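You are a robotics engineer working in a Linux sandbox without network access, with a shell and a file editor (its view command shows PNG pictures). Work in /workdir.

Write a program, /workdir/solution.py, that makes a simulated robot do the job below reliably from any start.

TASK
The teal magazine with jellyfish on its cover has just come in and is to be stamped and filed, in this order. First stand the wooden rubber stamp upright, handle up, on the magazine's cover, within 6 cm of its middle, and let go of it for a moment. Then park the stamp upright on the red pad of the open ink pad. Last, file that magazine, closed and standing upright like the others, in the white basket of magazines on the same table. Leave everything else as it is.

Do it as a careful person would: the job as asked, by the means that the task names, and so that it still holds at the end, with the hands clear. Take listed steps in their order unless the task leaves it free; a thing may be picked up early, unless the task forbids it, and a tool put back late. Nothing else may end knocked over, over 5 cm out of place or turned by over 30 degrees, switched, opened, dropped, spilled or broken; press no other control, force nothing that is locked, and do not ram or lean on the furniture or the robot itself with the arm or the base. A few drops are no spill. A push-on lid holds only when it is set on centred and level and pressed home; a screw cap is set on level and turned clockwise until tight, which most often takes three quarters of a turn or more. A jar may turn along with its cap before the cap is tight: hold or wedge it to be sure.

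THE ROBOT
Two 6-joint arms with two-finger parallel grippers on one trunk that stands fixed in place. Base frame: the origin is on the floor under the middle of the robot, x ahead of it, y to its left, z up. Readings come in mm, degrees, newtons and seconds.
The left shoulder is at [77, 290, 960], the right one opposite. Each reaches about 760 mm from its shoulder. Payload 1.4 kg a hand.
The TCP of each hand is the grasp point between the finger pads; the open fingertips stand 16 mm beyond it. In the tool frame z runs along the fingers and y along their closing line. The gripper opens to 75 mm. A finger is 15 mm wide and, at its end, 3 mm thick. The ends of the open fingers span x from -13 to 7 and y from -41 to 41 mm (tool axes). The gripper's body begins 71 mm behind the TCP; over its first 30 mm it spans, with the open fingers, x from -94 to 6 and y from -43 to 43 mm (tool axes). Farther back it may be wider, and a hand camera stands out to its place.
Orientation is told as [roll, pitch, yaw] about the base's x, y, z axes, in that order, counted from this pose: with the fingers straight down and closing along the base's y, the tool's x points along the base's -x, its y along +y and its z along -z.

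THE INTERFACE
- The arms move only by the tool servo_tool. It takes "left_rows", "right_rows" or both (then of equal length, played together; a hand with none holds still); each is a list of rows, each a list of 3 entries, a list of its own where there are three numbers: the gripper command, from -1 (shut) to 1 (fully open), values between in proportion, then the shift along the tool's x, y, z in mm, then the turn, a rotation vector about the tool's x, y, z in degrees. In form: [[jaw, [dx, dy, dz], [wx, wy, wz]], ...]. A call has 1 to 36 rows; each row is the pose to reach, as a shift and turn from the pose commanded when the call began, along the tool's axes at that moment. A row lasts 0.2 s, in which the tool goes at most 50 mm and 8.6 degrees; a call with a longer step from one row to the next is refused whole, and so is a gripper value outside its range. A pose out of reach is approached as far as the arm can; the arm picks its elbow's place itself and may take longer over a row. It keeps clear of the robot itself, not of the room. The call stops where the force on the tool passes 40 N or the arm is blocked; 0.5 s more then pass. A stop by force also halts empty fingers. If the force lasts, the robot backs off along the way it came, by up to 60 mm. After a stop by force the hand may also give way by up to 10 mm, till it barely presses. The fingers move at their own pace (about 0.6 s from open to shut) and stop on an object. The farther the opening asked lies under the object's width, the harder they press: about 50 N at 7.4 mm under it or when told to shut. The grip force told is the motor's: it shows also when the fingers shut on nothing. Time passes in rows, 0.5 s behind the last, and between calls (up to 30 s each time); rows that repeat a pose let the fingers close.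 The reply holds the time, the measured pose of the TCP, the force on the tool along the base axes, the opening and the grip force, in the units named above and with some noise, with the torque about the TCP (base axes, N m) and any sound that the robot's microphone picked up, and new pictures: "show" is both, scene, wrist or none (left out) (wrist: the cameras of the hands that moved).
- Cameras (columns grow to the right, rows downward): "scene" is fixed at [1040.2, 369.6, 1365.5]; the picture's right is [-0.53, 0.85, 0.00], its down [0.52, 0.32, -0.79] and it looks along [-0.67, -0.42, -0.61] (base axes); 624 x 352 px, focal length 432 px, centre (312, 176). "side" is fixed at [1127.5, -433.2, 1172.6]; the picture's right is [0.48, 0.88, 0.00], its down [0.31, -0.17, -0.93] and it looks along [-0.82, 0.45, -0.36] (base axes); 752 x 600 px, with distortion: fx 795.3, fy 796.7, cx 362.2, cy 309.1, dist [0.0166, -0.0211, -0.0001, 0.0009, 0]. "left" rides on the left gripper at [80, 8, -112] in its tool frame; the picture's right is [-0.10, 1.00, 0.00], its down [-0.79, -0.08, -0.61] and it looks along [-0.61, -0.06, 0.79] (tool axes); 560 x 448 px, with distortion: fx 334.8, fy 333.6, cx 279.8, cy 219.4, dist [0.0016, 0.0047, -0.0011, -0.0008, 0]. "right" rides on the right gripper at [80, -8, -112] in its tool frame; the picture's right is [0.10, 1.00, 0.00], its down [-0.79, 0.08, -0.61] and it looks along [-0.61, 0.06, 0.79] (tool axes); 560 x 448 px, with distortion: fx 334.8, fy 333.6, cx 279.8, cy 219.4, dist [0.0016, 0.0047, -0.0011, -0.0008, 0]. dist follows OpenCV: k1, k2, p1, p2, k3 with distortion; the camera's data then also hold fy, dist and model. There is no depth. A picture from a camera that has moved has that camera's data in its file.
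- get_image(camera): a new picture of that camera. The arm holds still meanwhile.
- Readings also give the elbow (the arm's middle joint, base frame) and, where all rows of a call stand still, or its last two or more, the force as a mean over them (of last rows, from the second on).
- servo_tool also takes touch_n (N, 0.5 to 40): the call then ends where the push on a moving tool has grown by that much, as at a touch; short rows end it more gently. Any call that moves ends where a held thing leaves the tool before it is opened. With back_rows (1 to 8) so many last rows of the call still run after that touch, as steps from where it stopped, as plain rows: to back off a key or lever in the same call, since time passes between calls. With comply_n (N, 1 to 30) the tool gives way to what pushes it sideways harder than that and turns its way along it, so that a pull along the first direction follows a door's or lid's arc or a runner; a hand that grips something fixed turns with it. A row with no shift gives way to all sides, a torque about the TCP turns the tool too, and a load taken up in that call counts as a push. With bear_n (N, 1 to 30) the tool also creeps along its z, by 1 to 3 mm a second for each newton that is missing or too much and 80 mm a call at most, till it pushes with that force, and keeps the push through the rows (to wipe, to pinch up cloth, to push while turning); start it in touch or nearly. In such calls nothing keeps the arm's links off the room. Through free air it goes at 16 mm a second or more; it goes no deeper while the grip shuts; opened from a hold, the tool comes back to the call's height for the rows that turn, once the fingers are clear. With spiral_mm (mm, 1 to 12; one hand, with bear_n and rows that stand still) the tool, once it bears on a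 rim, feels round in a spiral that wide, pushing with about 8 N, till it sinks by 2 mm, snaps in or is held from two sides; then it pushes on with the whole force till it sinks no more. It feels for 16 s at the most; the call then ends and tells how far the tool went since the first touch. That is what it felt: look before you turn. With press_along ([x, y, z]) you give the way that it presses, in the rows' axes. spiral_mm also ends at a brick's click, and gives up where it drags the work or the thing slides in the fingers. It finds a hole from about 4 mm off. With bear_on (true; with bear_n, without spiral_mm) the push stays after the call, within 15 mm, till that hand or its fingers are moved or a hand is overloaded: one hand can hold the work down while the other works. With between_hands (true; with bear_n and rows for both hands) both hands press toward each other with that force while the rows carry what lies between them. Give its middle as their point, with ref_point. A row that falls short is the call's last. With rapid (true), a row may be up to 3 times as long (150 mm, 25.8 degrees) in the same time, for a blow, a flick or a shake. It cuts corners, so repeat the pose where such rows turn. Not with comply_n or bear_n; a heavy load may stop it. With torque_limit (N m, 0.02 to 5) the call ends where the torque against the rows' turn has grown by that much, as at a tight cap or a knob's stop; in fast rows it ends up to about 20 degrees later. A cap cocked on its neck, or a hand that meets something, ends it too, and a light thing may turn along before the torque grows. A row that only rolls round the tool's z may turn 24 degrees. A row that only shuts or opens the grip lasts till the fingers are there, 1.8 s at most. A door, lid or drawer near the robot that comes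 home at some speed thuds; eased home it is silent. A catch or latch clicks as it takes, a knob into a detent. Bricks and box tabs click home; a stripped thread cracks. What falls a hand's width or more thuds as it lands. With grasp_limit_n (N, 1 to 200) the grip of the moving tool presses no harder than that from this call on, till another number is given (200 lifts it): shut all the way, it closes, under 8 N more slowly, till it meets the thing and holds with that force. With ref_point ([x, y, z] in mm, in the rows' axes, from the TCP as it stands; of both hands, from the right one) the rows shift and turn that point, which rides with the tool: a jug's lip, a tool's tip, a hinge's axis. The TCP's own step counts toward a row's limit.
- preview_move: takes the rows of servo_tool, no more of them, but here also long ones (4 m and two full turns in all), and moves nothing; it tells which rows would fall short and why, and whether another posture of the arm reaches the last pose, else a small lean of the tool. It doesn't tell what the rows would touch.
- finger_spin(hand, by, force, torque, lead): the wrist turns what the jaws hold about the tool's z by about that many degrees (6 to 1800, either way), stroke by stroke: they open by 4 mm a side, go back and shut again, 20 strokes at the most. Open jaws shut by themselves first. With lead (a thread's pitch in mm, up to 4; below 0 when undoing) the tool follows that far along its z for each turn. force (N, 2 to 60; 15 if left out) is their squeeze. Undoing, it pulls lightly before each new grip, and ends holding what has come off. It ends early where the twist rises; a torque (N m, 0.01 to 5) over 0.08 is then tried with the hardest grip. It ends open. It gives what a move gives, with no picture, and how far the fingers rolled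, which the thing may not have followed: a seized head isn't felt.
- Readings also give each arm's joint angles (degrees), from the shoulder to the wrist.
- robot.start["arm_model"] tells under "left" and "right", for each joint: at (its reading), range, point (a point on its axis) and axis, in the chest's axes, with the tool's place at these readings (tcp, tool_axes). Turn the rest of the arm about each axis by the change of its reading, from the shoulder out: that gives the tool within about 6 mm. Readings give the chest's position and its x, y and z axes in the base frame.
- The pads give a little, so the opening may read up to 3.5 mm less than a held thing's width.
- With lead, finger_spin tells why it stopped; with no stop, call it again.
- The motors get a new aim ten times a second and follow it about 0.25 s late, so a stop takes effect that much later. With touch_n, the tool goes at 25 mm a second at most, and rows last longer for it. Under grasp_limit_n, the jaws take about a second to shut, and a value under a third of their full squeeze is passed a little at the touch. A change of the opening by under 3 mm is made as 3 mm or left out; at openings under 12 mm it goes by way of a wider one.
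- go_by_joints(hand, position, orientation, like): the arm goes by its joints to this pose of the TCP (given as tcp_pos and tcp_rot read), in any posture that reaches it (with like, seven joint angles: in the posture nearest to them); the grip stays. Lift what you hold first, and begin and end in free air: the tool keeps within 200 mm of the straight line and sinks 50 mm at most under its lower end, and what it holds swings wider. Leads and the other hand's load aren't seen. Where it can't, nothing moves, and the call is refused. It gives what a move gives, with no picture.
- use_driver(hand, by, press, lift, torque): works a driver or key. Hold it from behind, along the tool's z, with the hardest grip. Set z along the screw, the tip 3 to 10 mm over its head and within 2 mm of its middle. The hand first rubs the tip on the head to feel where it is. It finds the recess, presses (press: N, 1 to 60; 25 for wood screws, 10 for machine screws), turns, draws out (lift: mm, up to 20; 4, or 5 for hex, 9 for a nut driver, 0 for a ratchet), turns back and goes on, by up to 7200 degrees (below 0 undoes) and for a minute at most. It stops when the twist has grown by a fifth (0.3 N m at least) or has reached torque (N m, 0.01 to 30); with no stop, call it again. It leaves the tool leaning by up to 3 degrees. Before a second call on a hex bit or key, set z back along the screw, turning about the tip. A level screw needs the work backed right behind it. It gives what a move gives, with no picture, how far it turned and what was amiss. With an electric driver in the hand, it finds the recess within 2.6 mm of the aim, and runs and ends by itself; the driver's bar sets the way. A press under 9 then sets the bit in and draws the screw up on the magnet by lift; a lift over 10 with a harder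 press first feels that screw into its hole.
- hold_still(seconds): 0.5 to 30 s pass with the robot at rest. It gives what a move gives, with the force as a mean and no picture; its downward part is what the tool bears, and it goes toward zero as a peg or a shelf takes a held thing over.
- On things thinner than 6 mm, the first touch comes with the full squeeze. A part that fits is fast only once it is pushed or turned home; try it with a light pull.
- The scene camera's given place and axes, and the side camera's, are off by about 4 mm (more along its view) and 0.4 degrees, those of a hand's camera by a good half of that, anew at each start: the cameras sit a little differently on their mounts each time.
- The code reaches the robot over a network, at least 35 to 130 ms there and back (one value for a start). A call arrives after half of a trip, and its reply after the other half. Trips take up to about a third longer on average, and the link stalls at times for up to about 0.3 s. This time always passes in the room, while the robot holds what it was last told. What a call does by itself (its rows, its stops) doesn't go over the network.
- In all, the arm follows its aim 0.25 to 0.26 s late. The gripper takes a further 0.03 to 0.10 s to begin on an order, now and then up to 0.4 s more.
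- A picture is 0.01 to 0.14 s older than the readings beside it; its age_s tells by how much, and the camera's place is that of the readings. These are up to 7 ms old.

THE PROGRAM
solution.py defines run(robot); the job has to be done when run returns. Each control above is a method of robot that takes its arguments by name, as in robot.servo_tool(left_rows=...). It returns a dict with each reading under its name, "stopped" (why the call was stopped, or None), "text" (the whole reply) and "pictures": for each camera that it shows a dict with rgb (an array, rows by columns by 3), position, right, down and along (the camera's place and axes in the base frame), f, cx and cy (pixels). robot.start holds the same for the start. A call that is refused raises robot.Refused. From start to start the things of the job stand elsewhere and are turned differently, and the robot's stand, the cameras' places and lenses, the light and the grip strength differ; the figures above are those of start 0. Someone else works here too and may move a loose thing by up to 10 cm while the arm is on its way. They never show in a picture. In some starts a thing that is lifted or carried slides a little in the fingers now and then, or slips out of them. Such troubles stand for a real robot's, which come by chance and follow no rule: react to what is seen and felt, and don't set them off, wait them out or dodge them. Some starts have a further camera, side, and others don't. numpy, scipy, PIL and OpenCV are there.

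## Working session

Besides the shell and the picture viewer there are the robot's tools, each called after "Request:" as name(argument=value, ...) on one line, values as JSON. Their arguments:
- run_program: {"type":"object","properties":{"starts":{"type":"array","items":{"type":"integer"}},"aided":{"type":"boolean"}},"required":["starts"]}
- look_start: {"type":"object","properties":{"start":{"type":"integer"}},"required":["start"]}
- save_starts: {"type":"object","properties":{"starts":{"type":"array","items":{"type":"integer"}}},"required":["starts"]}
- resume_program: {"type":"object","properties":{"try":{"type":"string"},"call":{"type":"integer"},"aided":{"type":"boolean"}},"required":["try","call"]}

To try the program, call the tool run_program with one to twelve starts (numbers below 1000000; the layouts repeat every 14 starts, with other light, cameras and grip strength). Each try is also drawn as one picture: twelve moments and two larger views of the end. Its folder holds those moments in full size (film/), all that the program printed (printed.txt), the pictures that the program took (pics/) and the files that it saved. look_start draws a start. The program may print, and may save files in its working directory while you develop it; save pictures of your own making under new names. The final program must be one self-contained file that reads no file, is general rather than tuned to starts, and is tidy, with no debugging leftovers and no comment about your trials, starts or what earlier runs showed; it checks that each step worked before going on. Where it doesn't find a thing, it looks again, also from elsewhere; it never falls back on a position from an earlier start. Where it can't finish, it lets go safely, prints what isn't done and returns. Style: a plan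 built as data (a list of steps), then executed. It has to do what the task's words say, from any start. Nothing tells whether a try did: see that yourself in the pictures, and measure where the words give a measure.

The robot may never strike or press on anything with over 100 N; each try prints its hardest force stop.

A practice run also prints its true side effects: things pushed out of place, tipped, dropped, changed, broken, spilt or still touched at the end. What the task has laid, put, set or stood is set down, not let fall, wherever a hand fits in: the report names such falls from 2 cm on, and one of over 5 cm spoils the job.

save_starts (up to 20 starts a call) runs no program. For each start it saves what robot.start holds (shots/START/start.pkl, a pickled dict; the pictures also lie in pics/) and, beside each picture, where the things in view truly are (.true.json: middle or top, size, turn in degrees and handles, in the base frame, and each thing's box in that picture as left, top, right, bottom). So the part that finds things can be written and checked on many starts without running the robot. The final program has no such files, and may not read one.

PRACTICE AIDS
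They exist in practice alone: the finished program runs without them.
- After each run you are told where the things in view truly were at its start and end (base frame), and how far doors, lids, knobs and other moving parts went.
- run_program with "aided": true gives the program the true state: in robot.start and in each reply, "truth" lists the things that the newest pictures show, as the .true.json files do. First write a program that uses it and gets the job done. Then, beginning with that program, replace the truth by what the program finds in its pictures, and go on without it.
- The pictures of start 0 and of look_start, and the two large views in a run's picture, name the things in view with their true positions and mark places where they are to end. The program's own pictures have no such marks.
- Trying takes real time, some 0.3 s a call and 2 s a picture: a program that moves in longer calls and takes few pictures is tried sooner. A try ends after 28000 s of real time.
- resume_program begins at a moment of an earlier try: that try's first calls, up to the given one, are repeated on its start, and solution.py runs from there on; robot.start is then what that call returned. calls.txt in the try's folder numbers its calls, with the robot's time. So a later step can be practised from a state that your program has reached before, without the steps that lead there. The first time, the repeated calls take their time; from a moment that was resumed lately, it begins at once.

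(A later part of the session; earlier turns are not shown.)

```bash
cd /workdir; ls; ls runs; ls dev; wc -l dev/p*.py; cat dev/brief.sh dev/build.sh
```

```text
dev
pics
runs
shots
solution.py
start0
view
003_start3
004_start3
005_start0
006_start1
006_start5
T.npy
__pycache__
brief.sh
build.sh
col0.py
core.py
dv.py
fitq.py
gt.py
gt3.pkl
kin.py
p1_geom.py
p2_things.py
p3_vision.py
p4_motion.py
p5_job.py
prof.pkl
show.py
summ.py
t1.py
t10.py
t11.py
t12.py
t13.py
t14.py
t15.py
t16.py
t2.py
t3.py
t4.py
t5.py
t6.py
t7.py
t8.py
t9.py
vis0.py
wrap.py
  229 dev/p1_geom.py
   84 dev/p2_things.py
  451 dev/p3_vision.py
  183 dev/p4_motion.py
  367 dev/p5_job.py
 1314 total
# brief.sh RUN : log without the plain motion lines
for r in "$@"; do d=$(ls -d /workdir/runs/$(printf %03d $r)_*); echo "== $d"; grep -v -E 'rows .*\] *$|route|choose_|settled' $d/log.txt | sed 's/, /,/g' | cut -c1-${W:-150}; done
cd /workdir/dev; cat p[0-9]_*.py > core.py; cp wrap.py ../solution.py
```

```bash
cd /workdir/dev; cat p1_geom.py p2_things.py
```

```text
"""Stamp the jellyfish magazine, park the stamp on the ink pad, file the magazine.

One estimate holds the poses of the things and the errors of the cameras and of
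the arms' joints; each picture refines it by fitting the things' outlines.
Grasps and paths are chosen by their clearance in that estimate.  The job is
the list PLAN at the end of the file.  Lengths are in mm, angles in degrees.
"""
import functools
import itertools
from collections import namedtuple

import cv2
import numpy as np
from scipy.spatial import cKDTree
from scipy.spatial.transform import Rotation

X, Y, Z = np.eye(3)
DOWN = np.diag([-1.0, 1.0, -1.0])       # the tool's axes at orientation [0, 0, 0]
SIDES = ("left", "right")


class Trouble(Exception):
    """A step can't go on the way it began."""


# ---------------------------------------------------------------- geometry
# Poses are 4 x 4 matrices; the helpers also take stacks of them.

def pose(rotation=np.eye(3), position=(0, 0, 0)):
    rotation, position = np.asarray(rotation, float), np.asarray(position, float)
    out = np.zeros(np.broadcast_shapes(rotation.shape[:-2], position.shape[:-1]) + (4, 4))
    out[..., :3, :3], out[..., :3, 3], out[..., 3, 3] = rotation, position, 1
    return out


def spin(vector):
    """The rotation matrix of a rotation vector."""
    vector = np.asarray(vector, float)
    flat = Rotation.from_rotvec(vector.reshape(-1, 3), degrees=True).as_matrix()
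    return flat.reshape(vector.shape + (3,))


def turn(axis, angle):
    return spin(np.asarray(angle, float)[..., None] * axis)


def turn_of(rotation):
    """The rotation vector of a rotation matrix."""
    flat = Rotation.from_matrix(rotation.reshape(-1, 3, 3)).as_rotvec(degrees=True)
    return flat.reshape(rotation.shape[:-1])


def inverse(a):
    back = np.swapaxes(a[..., :3, :3], -1, -2)
    return pose(back, -(back @ a[..., :3, 3:])[..., 0])


def place(a, points):
    """Points given in the frame a, in the frame that a is given in."""
    return points @ np.swapaxes(a[..., :3, :3], -1, -2) + a[..., None, :3, 3]


def shifted(a, by):
    return pose(a[..., :3, :3], a[..., :3, 3] + by)


def nudged(a, by):
    """The pose shifted by by[:3] and turned about its own origin by by[3:]."""
    return pose(spin(by[..., 3:]) @ a[..., :3, :3], a[..., :3, 3] + by[..., :3])


def between(a, b):
    """The nudge that takes pose a to pose b."""
    rotation = b[..., :3, :3] @ np.swapaxes(a[..., :3, :3], -1, -2)
    return np.concatenate([b[..., :3, 3] - a[..., :3, 3], turn_of(rotation)], -1)


def norm(v):
    return np.linalg.norm(v, axis=-1)


def unit(v):
    return v / np.maximum(norm(v), 1e-9)[..., None]


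def heading(v):
    return np.degrees(np.arctan2(v[..., 1], v[..., 0]))


def lean(a):
    """How far a pose's z axis is from straight up."""
    return np.degrees(np.arccos(np.clip(a[..., 2, 2], -1, 1)))


def wrapped(angle, period=360.0):
    return (angle + period / 2) % period - period / 2


def pairs(items):
    return zip(items[:-1], items[1:])


def combinations(*choices):
    """Every combination of the choices, as one array for each of them."""
    return np.array(list(itertools.product(*choices)), float).T


def overlap(a, b):
    """The signed distance to where two shapes at right angles to each other overlap."""
    return np.hypot(np.maximum(a, 0), np.maximum(b, 0)) + np.minimum(np.maximum(a, b), 0)


def to_rectangle(p, half_x, half_y, corner=0.0):
    return overlap(abs(p[..., 0]) - half_x + corner, abs(p[..., 1]) - half_y + corner) - corner


def to_box(p, half_x, half_y, low, high):
    return overlap(to_rectangle(p, half_x, half_y), np.maximum(low - p[..., 2], p[..., 2] - high))


def rectangle(half_x, half_y, z, corner=0.0):
    """The vertices of a level rectangle, with rounded corners if asked."""
    steps = np.linspace(0, 90, 5) if corner else [45]
    return np.array([[sx * (half_x - corner), sy * (half_y - corner), z]
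                     + corner * turn(Z, 90 * k + step) @ X
                     for k, (sx, sy) in enumerate([(1, 1), (-1, 1), (-1, -1), (1, -1)])
                     for step in steps])


def circle(radius, z):
    return turn(Z, np.arange(0, 360, 22.5)) @ (radius * X) + z * Z


# ---------------------------------------------------------------- the robot's build

FULL_OPENING = 75.0
WRIST = np.array([-44.0, 0.0, -166.0])  # where the last two axes meet, in the tool frame


@functools.lru_cache(maxsize=64)
def hand_balls(opening):
    """Balls (x, y, z, radius) that fill the fingers, the body and the camera, in the tool frame."""
    balls, z = [], 13.5
    while z > -62:
        radius = np.interp(-z, [-13.5, 0, 60], [2.5, 3.3, 11.5])
        low = np.interp(-z, [-16, 0, 20, 40, 54], [-10, -19, -37, -62, -94]) + radius
        high = np.interp(-z, [-16, 65], [4.5, 8]) - radius
        for x in np.linspace(low, high, 2 + int((high - low) / (1.5 * radius))):
            balls += [(x, side * (opening / 2 + radius), z, radius) for side in (1, -1)]
        z -= 1.5 * radius
    balls += [(x, y, -78, 11) for x in np.linspace(-84, -3, 6) for y in np.linspace(-33, 33, 5)]
    balls += [(x, y, -66, 7) for x in (-87, 0) for y in np.linspace(-35, 35, 8)]
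    balls += [(-44, 0, z, 31) for z in range(-100, -200, -18)] + [(-82, 0, -95, 14)]
    balls += [(x, 0, -122, 7) for x in range(-10, 80, 12)] + [(88, 0, -123, 22)]
    return np.array(balls, float)


def carried(a, balls):
    """Balls given in the frame a, in the base frame."""
    centres = place(a, balls[:, :3])
    return np.concatenate([centres, np.broadcast_to(balls[:, 3:], centres.shape[:-1] + (1,))], -1)


class Linkage:
    """One arm's kinematics.  q is its six joint angles, or a stack of them."""

    def __init__(self, start, side):
        model = start["arm_model"][side]
        self.used = [i for i, axis in enumerate(model["axis"]) if any(axis)]
        chest = pose(np.transpose(start["chest axes"]), start["chest position"])
        self.rest = np.array(model["at"])[self.used]
        self.low, self.high = np.array(model["range"])[self.used].T
        self.points = place(chest, np.array(model["point"])[self.used])
        self.axes = unit(np.array(model["axis"])[self.used] @ chest[:3, :3].T)
        self.tool = chest @ pose(spin(turn_of(np.transpose(model["tool_axes"]))), model["tcp"])

    def chain(self, q):
        """The tool's pose, and a point on each joint's axis with the axis' direction."""
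        frame, points, axes = pose(position=np.zeros(q.shape[:-1] + (3,))), [], []
        for i, (point, axis) in enumerate(zip(self.points, self.axes)):
            points.append(frame[..., :3, :3] @ point + frame[..., :3, 3])
            axes.append(frame[..., :3, :3] @ axis)
            rotation = turn(axis, q[..., i] - self.rest[i])
            frame = frame @ pose(rotation, point - rotation @ point)
        return frame @ self.tool, np.stack(points, -2), np.stack(axes, -2)

    def forward(self, q):
        return self.chain(q)[0]

    def solve(self, target, seed=None):
        """Joint angles for the target poses, and whether they reach them."""
        if seed is None:
            wrist = place(target, WRIST[None])[..., 0, :]
            swing = heading(wrist - self.points[0]) - heading(self.points[3] - self.points[0])
            seed = np.zeros(target.shape[:-2] + (6,)) + [0, 25, 105, 10, 90, 0]
            seed[..., 0] = self.rest[0] + wrapped(swing) * self.axes[0, 2]
        q = np.broadcast_to(seed, target.shape[:-2] + (6,))
        weight = np.array([1, 1, 1, 3.5, 3.5, 3.5])
        for _ in range(30):
            tool, points, axes = self.chain(q)
            error = between(tool, target) * weight
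            if np.all(norm(error) < 0.05):
                break
            swings = np.radians(np.cross(axes, tool[..., None, :3, 3] - points))
            rates = np.concatenate([swings, axes], -1) * weight
            step = np.linalg.solve(rates @ np.swapaxes(rates, -1, -2) + 0.02 * np.eye(6),
                                   rates @ error[..., None])[..., 0]
            step /= np.maximum(1, abs(step).max(-1, keepdims=True) / 20)
            q = np.clip(q + step, self.low, self.high)
        return q, norm(error) < 0.5

    def margin(self, q):
        """How far the joints are from their limits, the elbow from being stretched."""
        room = np.minimum(q - self.low, self.high - q) - [0, 0, 0, 0, 10, 0]
        return np.minimum(room.min(-1), (q[..., 2] - 20) / 2)

    def balls(self, q):
        """Balls that fill the wrist and the forearm (the first 12), then the upper arm."""
        tool, points, axes = self.chain(q)
        shoulder, elbow, pitch = (points[..., i, :] for i in (1, 2, 3))
        wrist = place(tool, WRIST[None])[..., 0, :]
        out = unit(points[..., 4, :] - wrist)
        parts = [(wrist + out * d, 34) for d in (40, 62)] + [((pitch + wrist) / 2 + out * 45, 25)]
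        parts += [(pitch + axes[..., 3, :] * d, 36) for d in (-15, 15)]
        parts += [(pitch + (elbow - pitch) * t, 33) for t in np.linspace(0.15, 1, 7)]
        parts += [(elbow + (shoulder - elbow) * t, 42) for t in np.linspace(0.15, 1, 7)]
        return np.stack([np.concatenate([p, np.full(p.shape[:-1] + (1,), r)], -1)
                         for p, r in parts], -2)


# ---------------------------------------------------------------- the things
# The magazine's frame: origin in its middle, spine at -x, head at +y, cover at +z.
# The others' origins are in the middle of their feet; the basket's issues lean toward its +y.

TABLE = 720.0                           # the first guess of the table's height
HALF_WIDTH, HALF_HEIGHT, HALF_THICKNESS = 102.5, 137.5, 2.6
RIM, RIM_X, RIM_Y = 98.0, 135.5, 88.5   # both baskets
BASKET_FLOOR = 3.0
FRONT_FOOT, FRONT_LEAN = -37.0, 15.0    # the cover of the foremost filed issue
PAD_TOP, PAD_X, PAD_Y = 14.0, 51.0, 32.0
STAMP_X, STAMP_Y, STAMP_BLOCK, KNOB, KNOB_RADIUS = 31.0, 16.0, 17.0, 61.0, 15.0


def to_magazine(p):
    return to_box(p, HALF_WIDTH, HALF_HEIGHT, -HALF_THICKNESS, HALF_THICKNESS)


def to_walls(p):
    """The distance to a basket's tapering walls and its rolled rim."""
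    z = p[..., 2]
    inset, half = np.interp(z, [0, 85, 90], [19, 9, 5]), np.interp(z, [85, 90], [2, 5])
    return overlap(abs(to_rectangle(p, RIM_X, RIM_Y, 35) + inset) - half, z - RIM)


def to_issues(p):
    """The distance to the issues that stand in the basket."""
    y, z = p[..., 1], p[..., 2]
    slope = np.radians(FRONT_LEAN)
    front = (FRONT_FOOT - y) * np.cos(slope) + (z - BASKET_FLOOR) * np.sin(slope)
    back = y - 66 - 0.14 * z
    return overlap(overlap(abs(p[..., 0] - 4) - 110, np.maximum(front, back)),
                   z - np.interp(y, [35, 80], [271, 287]))


def to_stamp(p):
    z = p[..., 2]
    radius = np.interp(z, [33, 55, 69, 78], [8, KNOB_RADIUS, KNOB_RADIUS, 8])
    handle = overlap(norm(p[..., :2]) - radius, abs(z - 39) - 39)
    return np.minimum(to_box(p, STAMP_X, STAMP_Y, 0, STAMP_BLOCK), handle)


def stamp_parts():
    block = [rectangle(STAMP_X - 0.5, STAMP_Y - 0.5, z, 2.5) for z in (4, STAMP_BLOCK - 0.5)]
    neck = [circle(8, STAMP_BLOCK), circle(7, 33)]
    knob = [circle(r, z) for z, r in ((33, 7), (45, 10.7), (55, 14.1), (62, 15), (69, 13.5), (75, 8), (78, 1))]
    return [np.vstack(part) for part in (block, neck, knob)]


def stamp_balls():
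    block = [(x, y, 6, 6) for x in np.linspace(-26, 26, 6) for y in (-11, 0, 11)]
    return np.array(block + [(0, 0, 22, 9), (0, 0, 38, 9), (0, 0, KNOB, KNOB_RADIUS + 1)], float)


def cover_parts():
    """The black title strip along the spine, and the teal picture beside it."""
    return [rectangle((high - low) / 2, HALF_HEIGHT, HALF_THICKNESS) + (high + low) / 2 * X
            for low, high in ((-HALF_WIDTH, -67), (-65, HALF_WIDTH))]


def magazine_balls():
    x, y = combinations(np.linspace(-100, 100, 11), np.linspace(-135, 135, 15))
    return np.stack([x, y, 0 * x, 0 * x + HALF_THICKNESS], -1)


# parts: convex pieces whose outline is sought; tube: that outline is a line this thick, not
# an edge; spacing: of the points along it; radius: of its last part, roughly; height: of the
# origin over the table; solid: the distance to it; balls: its shape when it is carried.
Shape = namedtuple("Shape", "parts tube spacing radius height solid balls")
SHAPES = {
    "magazine": Shape(cover_parts(), 0, 8, 130, RIM + HALF_THICKNESS, to_magazine, magazine_balls()),
    "basket": Shape([rectangle(RIM_X - 5, RIM_Y - 5, RIM - 5, 30)], 10, 10, 130, 0,
                    lambda p: np.minimum(to_walls(p), to_issues(p)), None),
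    "tray": Shape([np.vstack([rectangle(RIM_X - inset, RIM_Y - inset, z, 35 - inset)
                              for inset, z in ((18, 1), (1.5, 89.5), (0, 93), (1.5, 96.5), (5, RIM))])],
                  0, 10, 130, 0, to_walls, None),
    "pad": Shape([rectangle(PAD_X, PAD_Y, PAD_TOP, 3)], 0, 5, 45, 0,
                 lambda p: to_box(p, PAD_X + 4, PAD_Y + 4, 0, PAD_TOP + 2), None),
    "stamp": Shape(stamp_parts(), 0, 3, 15, 0, to_stamp, stamp_balls()),
}
SURFACES = [("tray", RIM_X - 20, RIM_Y - 20, BASKET_FLOOR), ("pad", PAD_X, PAD_Y, PAD_TOP),
            ("magazine", HALF_WIDTH, HALF_HEIGHT, HALF_THICKNESS)]
```

```bash
cd /workdir/dev; cat p3_vision.py
```

```text
# ---------------------------------------------------------------- pictures

class View:
    """A picture with its camera's data, and for each thing a map of how much a pixel looks like it."""

    def __init__(self, camera, picture, casts):
        self.camera = camera
        axes = np.transpose([picture["right"], picture["down"], picture["along"]])
        self.told = pose(spin(turn_of(axes)), picture["position"])
        self.focal = np.array([picture["f"], picture.get("fy", picture["f"])])
        self.centre = np.array([picture["cx"], picture["cy"]])
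        self.lens = picture.get("dist", np.zeros(5))
        self.size = np.array(picture["rgb"].shape[1::-1])
        logs = np.log(cv2.GaussianBlur(picture["rgb"].astype(np.float32), (0, 0), 0.7) + 10)
        cast = casts.setdefault(camera, np.median((logs - logs[..., 1:2]).reshape(-1, 3), 0))
        r, g, b = np.moveaxis(logs - cast, -1, 0)
        teal = np.clip(np.minimum(g - r, b - r) / 0.25, 0, 1)
        white = np.clip(2 - np.hypot(b - r - 0.03, g - r + 0.02) / 0.08, 0, 1)
        red = np.clip((r - g - 0.8 * abs(g - b) - 0.1) / 0.55, 0, 1)
        wood = np.clip(np.minimum(r - g - 0.04, g - b) / 0.22, 0, 1)
        self.colours = {"magazine": teal, "basket": np.ones_like(g), "tray": teal, "pad": red, "stamp": wood}
        self.maps = {
            "magazine": [1.6 * np.clip(b - r, 0, 0.7), -0.7 * g],
            "basket": [1.5 * b + 2 * np.clip(b + r - 2 * g, -0.1, 0.06), white],
            "tray": [np.clip(g - r, 0, 0.18) * 2 + np.clip(b - r, 0, 0.18) * 2],
            "pad": [red],
            "stamp": [wood],
        }

    def pixels(self, points):
        """Where points in the camera's frame are seen."""
        flat = points[..., :2] / np.maximum(points[..., 2:], 1)
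        x, y = np.moveaxis(np.clip(flat, -2, 2), -1, 0)
        k1, k2, p1, p2, k3 = self.lens
        r2 = np.minimum(x * x + y * y, 2)
        radial = 1 + r2 * (k1 + r2 * (k2 + r2 * k3))
        bent = np.stack([2 * p1 * x * y + p2 * (r2 + 2 * x * x),
                         2 * p2 * x * y + p1 * (r2 + 2 * y * y)], -1)
        return (flat * radial[..., None] + bent) * self.focal + self.centre

    def holds(self, pixels, border=3):
        return np.all((pixels > border) & (pixels < self.size - 1 - border), -1)


def sample(image, pixels):
    """An image's values at pixels given as an array of any shape."""
    flat = pixels.reshape(-1, 2).astype(np.float32)
    rows = np.pad(flat, ((0, 1024 - len(flat) % 1024), (0, 0))).reshape(-1, 1024, 2)
    values = cv2.remap(image, rows, None, cv2.INTER_LINEAR, borderMode=cv2.BORDER_REPLICATE)
    return values.ravel()[:len(flat)].reshape(pixels.shape[:-1])


def contrast(maps, pixels, reach, is_tube):
    """How much the best of the maps falls outward across an outline.  For a tube: how much
    the first map falls to both sides, where the second tells that the colour is right."""
    if not is_tube:
        return np.max([sample(image, pixels - reach) - sample(image, pixels + reach) for image in maps], 0)
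    inner, middle, outer = (sample(maps[0], pixels + k * reach) for k in (-1, 0, 1))
    return (middle - (inner + outer) / 2 - 0.45 * abs(inner - outer)) * sample(maps[1], pixels)


def outline(shape, view, seen_from):
    """Points along a shape's silhouette, in its own frame, and their outward normals in the picture."""
    hulls, points, normals = [], [], []
    for part in shape.parts:
        ahead = place(seen_from, part)
        eye = inverse(seen_from)[:3, 3]
        axis = unit(part.mean(0) - eye)
        across = unit(np.cross(axis, [0.36, 0.48, 0.8]))
        rays = (part - eye) / np.maximum((part - eye) @ axis, 1)[:, None]
        flat = rays @ np.transpose([across, np.cross(axis, across)])
        corners = part[cv2.convexHull(flat.astype(np.float32), returnPoints=False)[:, 0]]
        corners = np.vstack([corners, corners[:1]])
        along = np.r_[0, np.cumsum(norm(np.diff(corners, axis=0)))]
        marks = np.arange(shape.spacing / 2, along[-1], shape.spacing)
        here, onward = (np.transpose([np.interp(at, along, c) for c in corners.T])
                        for at in (marks, marks + 0.5))
        pixels = view.pixels(place(seen_from, here))
        normal = unit((view.pixels(place(seen_from, onward)) - pixels) @ [[0, -1], [1, 0]])
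        inward = view.pixels(place(seen_from, here + 0.01 * (part.mean(0) - here))) - pixels
        hulls.append(cv2.convexHull(view.pixels(ahead).astype(np.float32)))
        points.append(here)
        normals.append(normal * -np.sign(np.sum(normal * inward, -1, keepdims=True)))
    for i, here in enumerate(points):
        pixels = view.pixels(place(seen_from, here))
        free = [all(cv2.pointPolygonTest(hull, tuple(pixel), True) < 0
                    for hull in hulls[:i] + hulls[i + 1:]) for pixel in pixels]
        points[i], normals[i] = here[free], normals[i][free]
    return np.vstack(points), np.vstack(normals)


# ---------------------------------------------------------------- the estimate

def spread(shift, angle):
    return np.array([shift] * 3 + [angle] * 3, float)


def level_spread(shift, angle):
    """The uncertainty of a thing that lies flat on its support."""
    return np.array([shift, shift, 0.4, 0.1, 0.1, angle])


Marks = namedtuple("Marks", "name points normals scale")     # scale: pixels per mm


class World:
    """A Kalman filter over the things' poses and the errors of cameras and joints.

    Each block of its state is a small correction: to a thing's anchor (a pose over the
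    table, or in the hand that holds it), to a camera's place, to an arm's joint readings,
    and ("play") to a hand's pose in its present posture.
    """

    PLAY = spread(2.5, 0.35)

    def __init__(self, start):
        self.links = {side: Linkage(start, side) for side in SIDES}
        priors = {"table": np.array([3.0]), "scene": spread(5, 0.4)}
        priors.update({name: np.zeros(6) for name in SHAPES})
        for side in SIDES:
            priors.update({side + " mount": spread(2.5, 0.3), side + " joints": spread(3, 3),
                           side + " play": self.PLAY})
        ends = np.cumsum([len(prior) for prior in priors.values()])
        self.block = {key: slice(end - len(priors[key]), end) for key, end in zip(priors, ends)}
        self.state = np.zeros(ends[-1])
        self.cov = np.diag(np.concatenate(list(priors.values())) ** 2)
        self.anchor, self.holder, self.casts = {}, {}, {}
        self.q, self.told, self.opening = {}, {}, {}
        self.random = np.random.default_rng(0)
        self.take_readings(start)
        self.mount = {side: inverse(self.told[side]) @ self.view(side, start).told for side in SIDES}
        for side in SIDES:
            self.expect_small_shifts(side)

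    # -- the robot

    def take_readings(self, reply):
        for side in SIDES:
            if side + "_tcp_pos" not in reply:
                continue
            turned = Rotation.from_euler("xyz", reply[side + "_tcp_rot"], degrees=True).as_matrix()
            told = pose(turned @ DOWN, reply[side + "_tcp_pos"])
            if side in self.told:
                moved = norm(between(self.told[side], told) * [1, 1, 1, 4, 4, 4])
                self.fade(side + " play", np.exp(-moved / 200), self.PLAY)
            self.told[side], self.opening[side] = told, reply[side + "_width"]
            self.q[side] = np.array(reply[side + "_joint angles"])[self.links[side].used]

    def expect_small_shifts(self, side):
        """The joints' errors turn the hand by degrees but shift it by millimetres only."""
        rates = self.rates(lambda state: self.hand(side, state)[..., :3, 3])
        gain = self.cov @ rates.T @ np.linalg.inv(rates @ self.cov @ rates.T + 10 ** 2 * np.eye(3))
        self.cov = self.cov - gain @ rates @ self.cov

    def part(self, key, state=None):
        return (self.state if state is None else state)[..., self.block[key]]

    def hand(self, side, state=None):
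        """The true pose of a hand."""
        links, q = self.links[side], self.q[side]
        error = links.forward(q + self.part(side + " joints", state)) @ inverse(links.forward(q))
        return nudged(error @ self.told[side], self.part(side + " play", state))

    def arm_balls(self, side):
        joints = self.q[side] + self.part(side + " joints")
        return np.vstack([carried(self.hand(side), hand_balls(self.opening[side])),
                          self.links[side].balls(joints)])

    def view(self, camera, reply):
        return View(camera, reply["pictures"][camera], self.casts)

    def eye(self, view, state=None):
        """The true pose of a picture's camera."""
        side = view.camera
        if side not in SIDES:
            return nudged(view.told, self.part(side, state))
        return self.hand(side, state) @ nudged(self.mount[side], self.part(side + " mount", state))

    # -- the things

    def table(self, state=None):
        return TABLE + self.part("table", state)

    def at(self, name, state=None):
        """The pose of a thing."""
        own = nudged(self.anchor[name], self.part(name, state))
        if name in self.holder:
            return self.hand(self.holder[name], state) @ own
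        return shifted(own, self.table(state) * Z)

    def put(self, name, where, uncertainty, holder=None):
        """Start a thing's estimate anew, at rest or in a hand."""
        self.holder.pop(name, None)
        if holder:
            self.holder[name] = holder
        self.anchor[name] = (inverse(self.hand(holder)) @ where if holder
                             else shifted(where, -self.table() * Z))
        self.fade(name, 0, uncertainty)

    def forget(self, name):
        self.anchor.pop(name, None)
        self.holder.pop(name, None)

    def fade(self, key, kept, uncertainty):
        """Keep only a share of what is known about a block; the rest is uncertain again."""
        block = self.block[key]
        self.state[block] *= kept
        self.cov[block] *= kept
        self.cov[:, block] *= kept
        self.loosen(key, np.sqrt(1 - kept ** 2) * uncertainty)

    def loosen(self, key, uncertainty):
        self.cov[self.block[key], self.block[key]] += np.diag(uncertainty ** 2)

    def allow_slip(self, name, uncertainty):
        """A held thing may have slid, and turned about the TCP, by this much along the tool's axes."""
        own = nudged(self.anchor[name], self.part(name))
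        twists = np.eye(6)
        twists[3:, :3] = np.radians(np.cross(np.eye(3), own[:3, 3]))
        self.cov[self.block[name], self.block[name]] += twists.T @ np.diag(uncertainty ** 2) @ twists

    def support(self, points):
        """The height of the surface that a small thing would stand on at these points."""
        height = np.zeros(points.shape[:-1]) + self.table()
        for name, half_x, half_y, top in SURFACES:
            if name in self.anchor and name not in self.holder and lean(self.at(name)) < 10:
                inside = to_rectangle(place(inverse(self.at(name)), points), half_x, half_y) < 0
                height = np.where(inside, self.at(name)[2, 3] + top, height)
        return height

    def distance(self, points, without=()):
        """The distance from points to the nearest of the known things."""
        out = np.full(points.shape[:-1], 1e3)
        for name in self.anchor:
            if name not in without:
                out = np.minimum(out, SHAPES[name].solid(place(inverse(self.at(name)), points)))
        return out

    def saved(self):
        return self.state.copy(), self.cov.copy(), dict(self.anchor), dict(self.holder)

    def restore(self, saved):
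        self.state, self.cov, self.anchor, self.holder = (item.copy() for item in saved)

    # -- fitting pictures

    def rates(self, function):
        """The derivative of a function of the state; its last axis runs along the state."""
        values = function(self.state + np.vstack([np.zeros(len(self.state)), 0.05 * np.eye(len(self.state))]))
        return np.moveaxis(values[1:] - values[0], 0, -1) / 0.05

    def project(self, view, name, points, state=None):
        return view.pixels(place(inverse(self.eye(view, state)) @ self.at(name, state), points))

    def unscreened(self, eyes, name, points):
        """Which of a thing's points (in the base frame) no other thing hides from the eyes."""
        length, ray = norm(points - eyes), unit(points - eyes)
        gone, nearest = np.full(length.shape, 6.0), np.full(length.shape, 1e3)
        for _ in range(30):
            probes = points - ray * gone[..., None]
            room = self.distance(probes, [name])
            if name == "basket":
                room = np.minimum(room, to_issues(place(inverse(self.at(name)), probes)))
            nearest = np.minimum(nearest, room - np.minimum(0.05 * gone, 3))
            gone = np.minimum(gone + np.maximum(room, 3), length)
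        return nearest > 0

    def in_sight(self, view, name, points):
        """Which of a thing's points (in the base frame) no arm and no other thing hides."""
        eye = self.eye(view)[:3, 3]
        balls = np.vstack([self.arm_balls(side) for side in SIDES]) - [*eye, 0]
        balls = balls[norm(balls[:, :3]) > balls[:, 3] + 25]
        along = unit(points - eye) @ balls[:, :3].T
        aside = np.sqrt(np.maximum(norm(balls[:, :3]) ** 2 - along ** 2, 0))
        hidden = (along > 0) & (along < norm(points - eye)[:, None] + 3) & (aside < balls[:, 3] + 3)
        return ~hidden.any(1) & self.unscreened(eye, name, points)

    def marks(self, view, name):
        """The part of a thing's outline that should show in a picture."""
        seen_from = inverse(self.eye(view)) @ self.at(name)
        points, normals = outline(SHAPES[name], view, seen_from)
        ahead = place(seen_from, points)
        keep = (ahead[:, 2] > 40) & view.holds(view.pixels(ahead))
        if name in FLAT:
            keep &= -unit(ahead) @ seen_from[:3, 2] > 0.25
        keep &= self.in_sight(view, name, place(self.at(name), points))
        return Marks(name, points[keep], normals[keep], view.focal[0] / ahead[keep, 2])

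    def coarse_score(self, view, marks, pixels, blur):
        """How well each of several placings of an outline meets a blurred picture."""
        tube = SHAPES[marks.name].tube
        maps = [cv2.GaussianBlur(image, (0, 0), blur) for image in view.maps[marks.name]]
        reach = marks.normals * np.hypot(0.8 * tube * marks.scale, 1.7 * blur)[..., None]
        return np.clip(contrast(maps, pixels, reach, tube), -0.05, 0.2 if tube else 0.5)

    def search(self, view, names):
        """Move the state, within its uncertainty, to where the outlines meet the picture best."""
        marks = [self.marks(view, name) for name in names]
        pixels = [self.project(view, m.name, m.points) for m in marks]
        rates = [self.rates(lambda s, m=m: self.project(view, m.name, m.points, s)) for m in marks]
        values, vectors = np.linalg.eigh(self.cov)
        root = vectors * np.sqrt(np.maximum(values, 0))
        moves = np.vstack(rates).reshape(-1, len(root)) @ root
        if not len(moves):
            return
        _, sizes, ways = np.linalg.svd(moves / np.sqrt(len(moves) / 2), full_matrices=False)
        if sizes[0] < 1.5:
            return
        basis = root @ ways[sizes > 0.7].T
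        tries, width = self.random.normal(size=(2500, basis.shape[1])), 1.0
        tries[0] = 0
        for blur in np.geomspace(np.clip(sizes[0] / 4, 1, 5), 1, 5):
            score = -0.15 * np.sum(tries ** 2, 1)
            for m, where, rate in zip(marks, pixels, rates):
                moved = where + np.moveaxis(rate @ basis @ tries.T, -1, 0)
                score += np.sum(self.coarse_score(view, m, moved, blur) * view.holds(moved), 1)
            best, width = tries[np.argsort(-score)[:25]], width * 0.42
            tries = np.vstack([best, np.repeat(best, 40, 0)
                               + width * self.random.normal(size=(1000, basis.shape[1]))])
        self.state = self.state + basis @ best[0]

    def edges(self, view, marks, span):
        """For each mark, how far outward its edge lies (pixels), and whether there is one."""
        tube = SHAPES[marks.name].tube
        pixels = self.project(view, marks.name, marks.points)
        steps = np.linspace(-1, 1, 25) * (span * np.maximum(1, marks.scale / 1.5))[:, None]
        reach = marks.normals * np.maximum(1.5, (0.8 * tube or 1.0) * marks.scale)[:, None]
        strength = np.mean([contrast(view.maps[marks.name],
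                                     (pixels + aside * marks.normals[:, ::-1] * [1, -1])[:, None]
                                     + steps[..., None] * marks.normals[:, None], reach[:, None], tube)
                            for aside in (-1.5, 0, 1.5)], 0)
        rows, peak = np.arange(len(pixels)), np.argmax(strength, 1)
        inner = np.clip(peak, 1, 23)
        a, b, c = (strength[rows, inner + k] for k in (-1, 0, 1))
        finer = np.clip((a - c) / np.minimum(2 * (a - 2 * b + c), -1e-6), -1, 1)
        offset = steps[rows, inner] + finer * (steps[:, 1] - steps[:, 0])
        return offset, (peak == inner) & (b > (0.07 if tube else 0.15))

    def fit(self, view, names):
        """Update the estimate with a picture.  Gives, for each thing, how many of its marks
        should show and what share of them was met."""
        prior, shares = self.state, {}
        self.search(view, names)
        for span in (6, 5, 4, 3, 3, 3):
            weighted = [np.zeros((0, len(prior) + 1))]
            for name in names:
                marks = self.marks(view, name)
                offset, found = self.edges(view, marks, span)
                noise = np.hypot(0.5, (1.2 if SHAPES[name].tube else 0.5) * marks.scale)
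                swell = np.clip(np.median(offset[found]), -1, 1) if found.any() else 0
                miss = (offset - swell) / noise
                shares[name] = (len(found), np.sum(found & (abs(miss) < 2.2)) / max(len(found), 1))
                rates = self.rates(lambda state: self.project(view, name, marks.points, state))
                rates = np.einsum("mi,mik->mk", marks.normals, rates)
                weight = found / (2.5 * noise) / np.hypot(1, miss * 3 / span)
                rows = np.column_stack([rates, offset + rates @ (self.state - prior)]) * weight[:, None]
                # Blur swells or shrinks a whole outline by about a pixel: that tells little.
                common = unit(weight)
                weighted.append(rows - (1 - 1 / np.hypot(1, norm(weight))) * np.outer(common, common @ rows))
            rows, misses = np.hsplit(np.vstack(weighted), [-1])
            cov = np.linalg.solve(np.eye(len(prior)) + self.cov @ rows.T @ rows, self.cov)
            self.state = prior + cov @ rows.T @ misses[:, 0]
        self.cov = (cov + cov.T) / 2
        return shares

    def observe(self, view, names=None):
        """Use a picture for the things that are where they were.  Gives the names of those
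        that were seen, and of those that should have been but were not."""
        names = [name for name in names or SHAPES if name in self.anchor]
        before, missing = self.saved(), []
        while names:
            shares = self.fit(view, names)
            worst = min(names, key=lambda name: shares[name][1] - ENOUGH[name] if shares[name][0] else 1)
            count, share = shares[worst]
            if not count or share >= ENOUGH[worst]:
                return [name for name in names if shares[name][0] >= FEWEST], missing
            missing += [worst] * (count >= FEWEST)
            names.remove(worst)
            self.restore(before)
        return [], missing

    def guesses(self, view, name, near, radius):
        """The likeliest few poses of a thing at rest within a radius of a point."""
        shape, seen_from = SHAPES[name], inverse(self.eye(view))
        small = name in ("pad", "stamp")
        step, yaws = (7, np.arange(-90, 90, 15)) if small else (10, np.arange(-42, 43, 6))
        x, y = combinations(np.arange(270 if small else 380, 780, step), np.arange(-580, 580, step))
        spots = np.stack([x, y, 0 * x + self.table() + shape.height], -1)
        spots = spots[norm(spots[:, :2] - near[:2]) < radius]
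        if name == "stamp":
            spots[:, 2] = self.support(spots)
        middle = shape.parts[-1].mean(0)
        inside = place(seen_from, spots[:, None] + middle + circle(0.5 * shape.radius, 0))
        pixels = view.pixels(inside)
        shown = view.holds(pixels) & (inside[..., 2] > 60)
        colour = np.sum(sample(view.colours[name], pixels) * shown, 1) / np.maximum(shown.sum(1), 1)
        spots, scored = spots[colour > 0.3], []
        for yaw in yaws if len(spots) else []:
            poses = pose(turn(Z, yaw), spots)
            points, tangent = self.ring(view, name, poses[np.argmax(colour[colour > 0.3])])
            ahead = place(seen_from @ poses, points)
            pixels = view.pixels(ahead)
            onward = view.pixels(place(seen_from @ poses, points + tangent))
            marks = Marks(name, points, unit((onward - pixels) @ [[0, -1], [1, 0]]),
                          view.focal[0] / np.maximum(ahead[..., 2], 60))
            blur = max(1, 0.3 * step * np.median(marks.scale))
            score = self.coarse_score(view, marks, pixels, blur) * view.holds(pixels)
            if name == "tray":
                lid = self.project(view, "magazine", rectangle(HALF_WIDTH + 8, HALF_HEIGHT + 8, 0))
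                score *= sample(cv2.fillConvexPoly(np.ones(view.size[::-1]), lid.astype(np.int32), 0), pixels)
            if name == "basket":
                score *= points[:, 1] < 45      # the issues hide the rest of the rim
            score = score.mean(1)
            scored += [(score[i], poses[i]) for i in np.argsort(-score)[:40]]
        out = []
        for _, guess in sorted(scored, key=lambda pair: -pair[0]):
            if len(out) < 7 and all(norm(between(guess, other)) > 20 + 0.4 * shape.radius for other in out):
                out.append(guess)
        return out

    def ring(self, view, name, where):
        """At most 50 points of a thing's outline, each with its direction in the thing's frame."""
        seen_from = inverse(self.eye(view)) @ where
        points, normals = outline(SHAPES[name], view, seen_from)
        pick = np.unique(np.linspace(0, len(points) - 1, 50).astype(int))
        points, normals = points[pick], normals[pick]
        ahead = place(seen_from, points)
        slopes = np.stack([view.pixels(ahead + seen_from[:3, i]) - view.pixels(ahead) for i in range(3)], -1)
        if name not in ("stamp", "tray"):
            slopes[..., 2] = 0
        return points, unit((np.linalg.pinv(slopes) @ (normals @ [[0, 1], [-1, 0]])[..., None])[..., 0])

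    def find(self, view, name, near=np.zeros(3), radius=np.inf):
        """Seek a thing at rest in a picture; True if it was found."""
        before, best = self.saved(), (0, None)
        for guess in self.guesses(view, name, near, radius):
            self.put(name, guess, level_spread(10, 8))
            count, share = self.fit(view, [name])[name]
            if count >= 2 * FEWEST and share >= ENOUGH[name] and count * share ** 3 > best[0]:
                self.loosen(name, level_spread(1.5, 150 / SHAPES[name].radius))
                best = (count * share ** 3, self.saved())
            self.restore(before)
        self.restore(best[1] or before)
        return best[1] is not None


FLAT = ("magazine", "basket", "pad")    # their outlines tell nothing at a grazing angle
FEWEST = 12                             # marks that must show for a thing to count as in view
ENOUGH = {"magazine": 0.6, "basket": 0.6, "tray": 0.5, "pad": 0.55, "stamp": 0.55}
```

```bash
cd /workdir/dev; cat p4_motion.py
```

```text
# ---------------------------------------------------------------- moving

FAST, STEADY, SLOW = (40, 6), (22, 4), (7, 1.5)         # mm and degrees a row, at the most
FRICTION = np.array([0.15, 0.5, 0.3, 0.3, 0.25, 0.2])   # how far each joint trails its aim
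ROOMY = 25.0                                            # clearance beyond this is no better
FREELY = np.array([12, 15, 15, 25, 20, 30])             # how widely detours are sought, by joint


def to_trunk(p):
    return overlap(p[..., 0] - 170, p[..., 2] - 860)


def polyline(corners, count):
    """So many points to each leg of a path of joint angles, the first corner left out."""
    t = np.linspace(0, 1, count + 1)[1:, None]
    legs = corners[..., :-1, None, :] * (1 - t) + corners[..., 1:, None, :] * t
    return legs.reshape(corners.shape[:-2] + (-1, 6))


class Arm:
    """Moves one arm in the estimated world.  Its joint angles are the true ones."""

    def __init__(self, robot, world, side):
        self.robot, self.world, self.side, self.links = robot, world, side, world.links[side]
        self.way = np.zeros(6)          # which way each joint moved last
        self.jaw = 1.0

    @property
    def hand(self):
        return self.world.hand(self.side)

    @property
    def joints(self):
        return self.world.q[self.side] + self.world.part(self.side + " joints")

    @property
    def opening(self):
        return self.world.opening[self.side]

    @property
    def held(self):
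        return next((name for name, side in self.world.holder.items() if side == self.side), None)

    def grip(self):
        """The held thing's pose in the hand."""
        return inverse(self.hand) @ self.world.at(self.held)

    def load(self):
        return carried(self.grip(), SHAPES[self.held].balls) if self.held else np.zeros((0, 4))

    # -- planning

    def clearance(self, q, opening, load=np.zeros((0, 4)), without=(), others=True):
        """How far the arm and its load keep from the things, the table, the trunk and the other arm."""
        own, links = np.vstack([hand_balls(opening), load]), self.links.balls(q)
        balls = np.concatenate([carried(self.links.forward(q), own), links], -2)
        points, radii = balls[..., :3], balls[..., 3]
        room = np.minimum(self.world.distance(points, [self.held, *without]), points[..., 2] - self.world.table())
        room[..., :-7] = np.minimum(room[..., :-7], to_trunk(points[..., :-7, :]) - 10)
        room = (room - radii).min(-1)
        if others:
            other = self.world.arm_balls(SIDES[self.side == "left"])
            apart = cKDTree(other[:, :3]).query(points[..., ::3, :])[0] - radii[..., ::3]
            room = np.minimum(room, apart.min(-1) - 70)
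        return room

    def rate(self, poses, opening, others=False, **how):
        """For each pose, the least of its clearance and its joints' margin; far below 0 out of reach."""
        q, reached = self.links.solve(poses)
        value = np.full(reached.shape, -99.0)
        if not reached.any():
            return value
        value[reached] = np.minimum(self.clearance(q[reached], opening, others=others, **how),
                                    2 * self.links.margin(q[reached]))
        return np.minimum(value, ROOMY)

    def route(self, goal):
        """A short path with good clearance from the present joint angles to the goal."""
        start, opening, load = self.joints, self.opening, self.load()
        ends = self.clearance(np.array([start, goal]), opening, load)

        def costs(vias, count):
            corners = np.concatenate([np.broadcast_to(end, (len(vias), 1, 6)) if end.ndim == 1 else end
                                      for end in (start, vias, goal)], 1)
            paths = polyline(corners, count)
            room = self.clearance(paths, opening, load)
            tips = self.links.forward(paths)[..., :3, 3]
            gone = np.stack([norm(tips - self.links.forward(end)[:3, 3]) for end in (start, goal)], -1)
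            lack = np.maximum(np.minimum((ends + 0.15 * gone).min(-1), ROOMY) - room, 0).max(1)
            length = norm(np.diff(corners, axis=1) / FREELY).sum(1)
            return length + lack + 20 * (room.min(1) < min(ends.min() - 3, 6)), paths

        best = np.array([[(2 * start + goal) / 3, (start + 2 * goal) / 3]])
        direct = norm((goal - start) / FREELY)
        for width in (1.0, 0.6, 0.35, 1.5, 0.7, 0.35, 0.2, 2.0, 1.0, 0.5, 0.25):
            cost, paths = costs(best, 24)
            if cost.min() < direct + 2 or (width > 1 and cost.min() < direct + 9):
                break
            tries = np.repeat(best, 90 // len(best), 0)
            tries = tries + width * FREELY * (self.world.random.normal(size=(len(tries), 1, 6))
                                              + 0.6 * self.world.random.normal(size=tries.shape))
            tries = np.clip(np.vstack([best, tries]), self.links.low + 5, self.links.high - 5)
            best = tries[np.argsort(costs(tries, 8)[0])[:6]]
        cost, paths = costs(best, 24)
        path = paths[np.argmin(cost)]
        if self.clearance(path, opening, load).min() < min(ends.min() - 3, 6):
            raise Trouble("there is no free way for the %s arm" % self.side)
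        return path

    # -- acting

    def servo(self, rows, **options):
        reply = self.robot.servo_tool(**{self.side + "_rows": rows}, **options)
        self.world.take_readings(reply)
        return reply

    def set_jaw(self, opening, force=200, rows=4):
        """Open the fingers that wide; 0 shuts them on what is between."""
        self.jaw = 2 * opening / FULL_OPENING - 1
        self.servo([[self.jaw, [0, 0, 0], [0, 0, 0]]] * rows, grasp_limit_n=force)

    def follow(self, path, pace):
        """Go through the joint angles of a path, aiming ahead of them by the joints' friction."""
        here, offsets = self.world.q[self.side], self.world.part(self.side + " joints")
        aims = [here + self.way * FRICTION]
        for reading in path - offsets:
            moves = abs(reading - here) > 0.08
            self.way = np.where(moves, np.sign(reading - here), self.way)
            here = np.where(moves, reading, here)
            aims.append(here + self.way * FRICTION)
        poses = self.links.forward(np.array(aims))
        steps = between(poses[:-1], poses[1:])
        time = np.r_[0, np.cumsum(np.maximum(norm(steps[:, :3]) / pace[0], norm(steps[:, 3:]) / pace[1]) + 1e-6)]
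        for first, last in pairs(np.linspace(0, time[-1], 2 + int(time[-1] / 20))):
            t = np.linspace(0, 1, 3 + int(1.5 * (last - first)))
            eased = first + (last - first) * t * t * (3 - 2 * t)
            poses = self.links.forward(np.transpose([np.interp(eased, time, aim) for aim in np.transpose(aims)]))
            rows = [[self.jaw, p[:3, 3].tolist(), turn_of(p[:3, :3]).tolist()]
                    for p in inverse(poses[0]) @ poses[1:]]
            reply = self.servo(rows + rows[-1:])
            if reply["stopped"]:
                raise Trouble("the %s arm was stopped: %s" % (self.side, reply["stopped"]))
        if abs(self.world.q[self.side] - here).max() > 5:
            raise Trouble("the %s arm fell short of its aim" % self.side)

    def glide(self, *targets, pace=SLOW):
        """Move the hand in straight lines through the target poses."""
        hand = self.hand
        error = between(hand, self.links.forward(self.joints))
        poses = np.concatenate([nudged(a, np.linspace(0, 1, 13)[1:, None] * between(a, b))
                                for a, b in pairs([hand, *targets])])
        path, reached = self.links.solve(nudged(poses, error), self.joints)
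        if not reached.all():
            raise Trouble("the %s arm can't reach there" % self.side)
        self.follow(path, pace)

    def settle(self, target, within=1.5):
        """Glide to a pose and correct until the hand has come to rest on it."""
        for _ in range(4):
            if norm(between(self.hand, target) * [1, 1, 1, 1.5, 1.5, 1.5]) < within:
                break
            self.glide(target)

    def travel(self, target, pace=FAST):
        """Take the hand to a pose by a free way."""
        goal, reached = self.links.solve(target)
        if not reached:
            raise Trouble("the %s arm can't reach there" % self.side)
        self.follow(self.route(goal), pace)

    def retreat(self):
        """Draw the hand out of a tight place, in a straight line."""
        if self.clearance(self.joints, self.opening, self.load()) > 15:
            return
        back = -self.hand[:3, 2]
        ways = unit(np.array([back, back * [1, 1, 0], back + Z, Z]))
        poses = shifted(self.hand, np.arange(10, 61, 10)[:, None, None] * ways)
        value = self.rate(poses, self.opening, load=self.load())
        best = np.argmax(value.min(0) + value.mean(0))
        if value[:, best].min() > -50:
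            self.glide(poses[-1, best])
```

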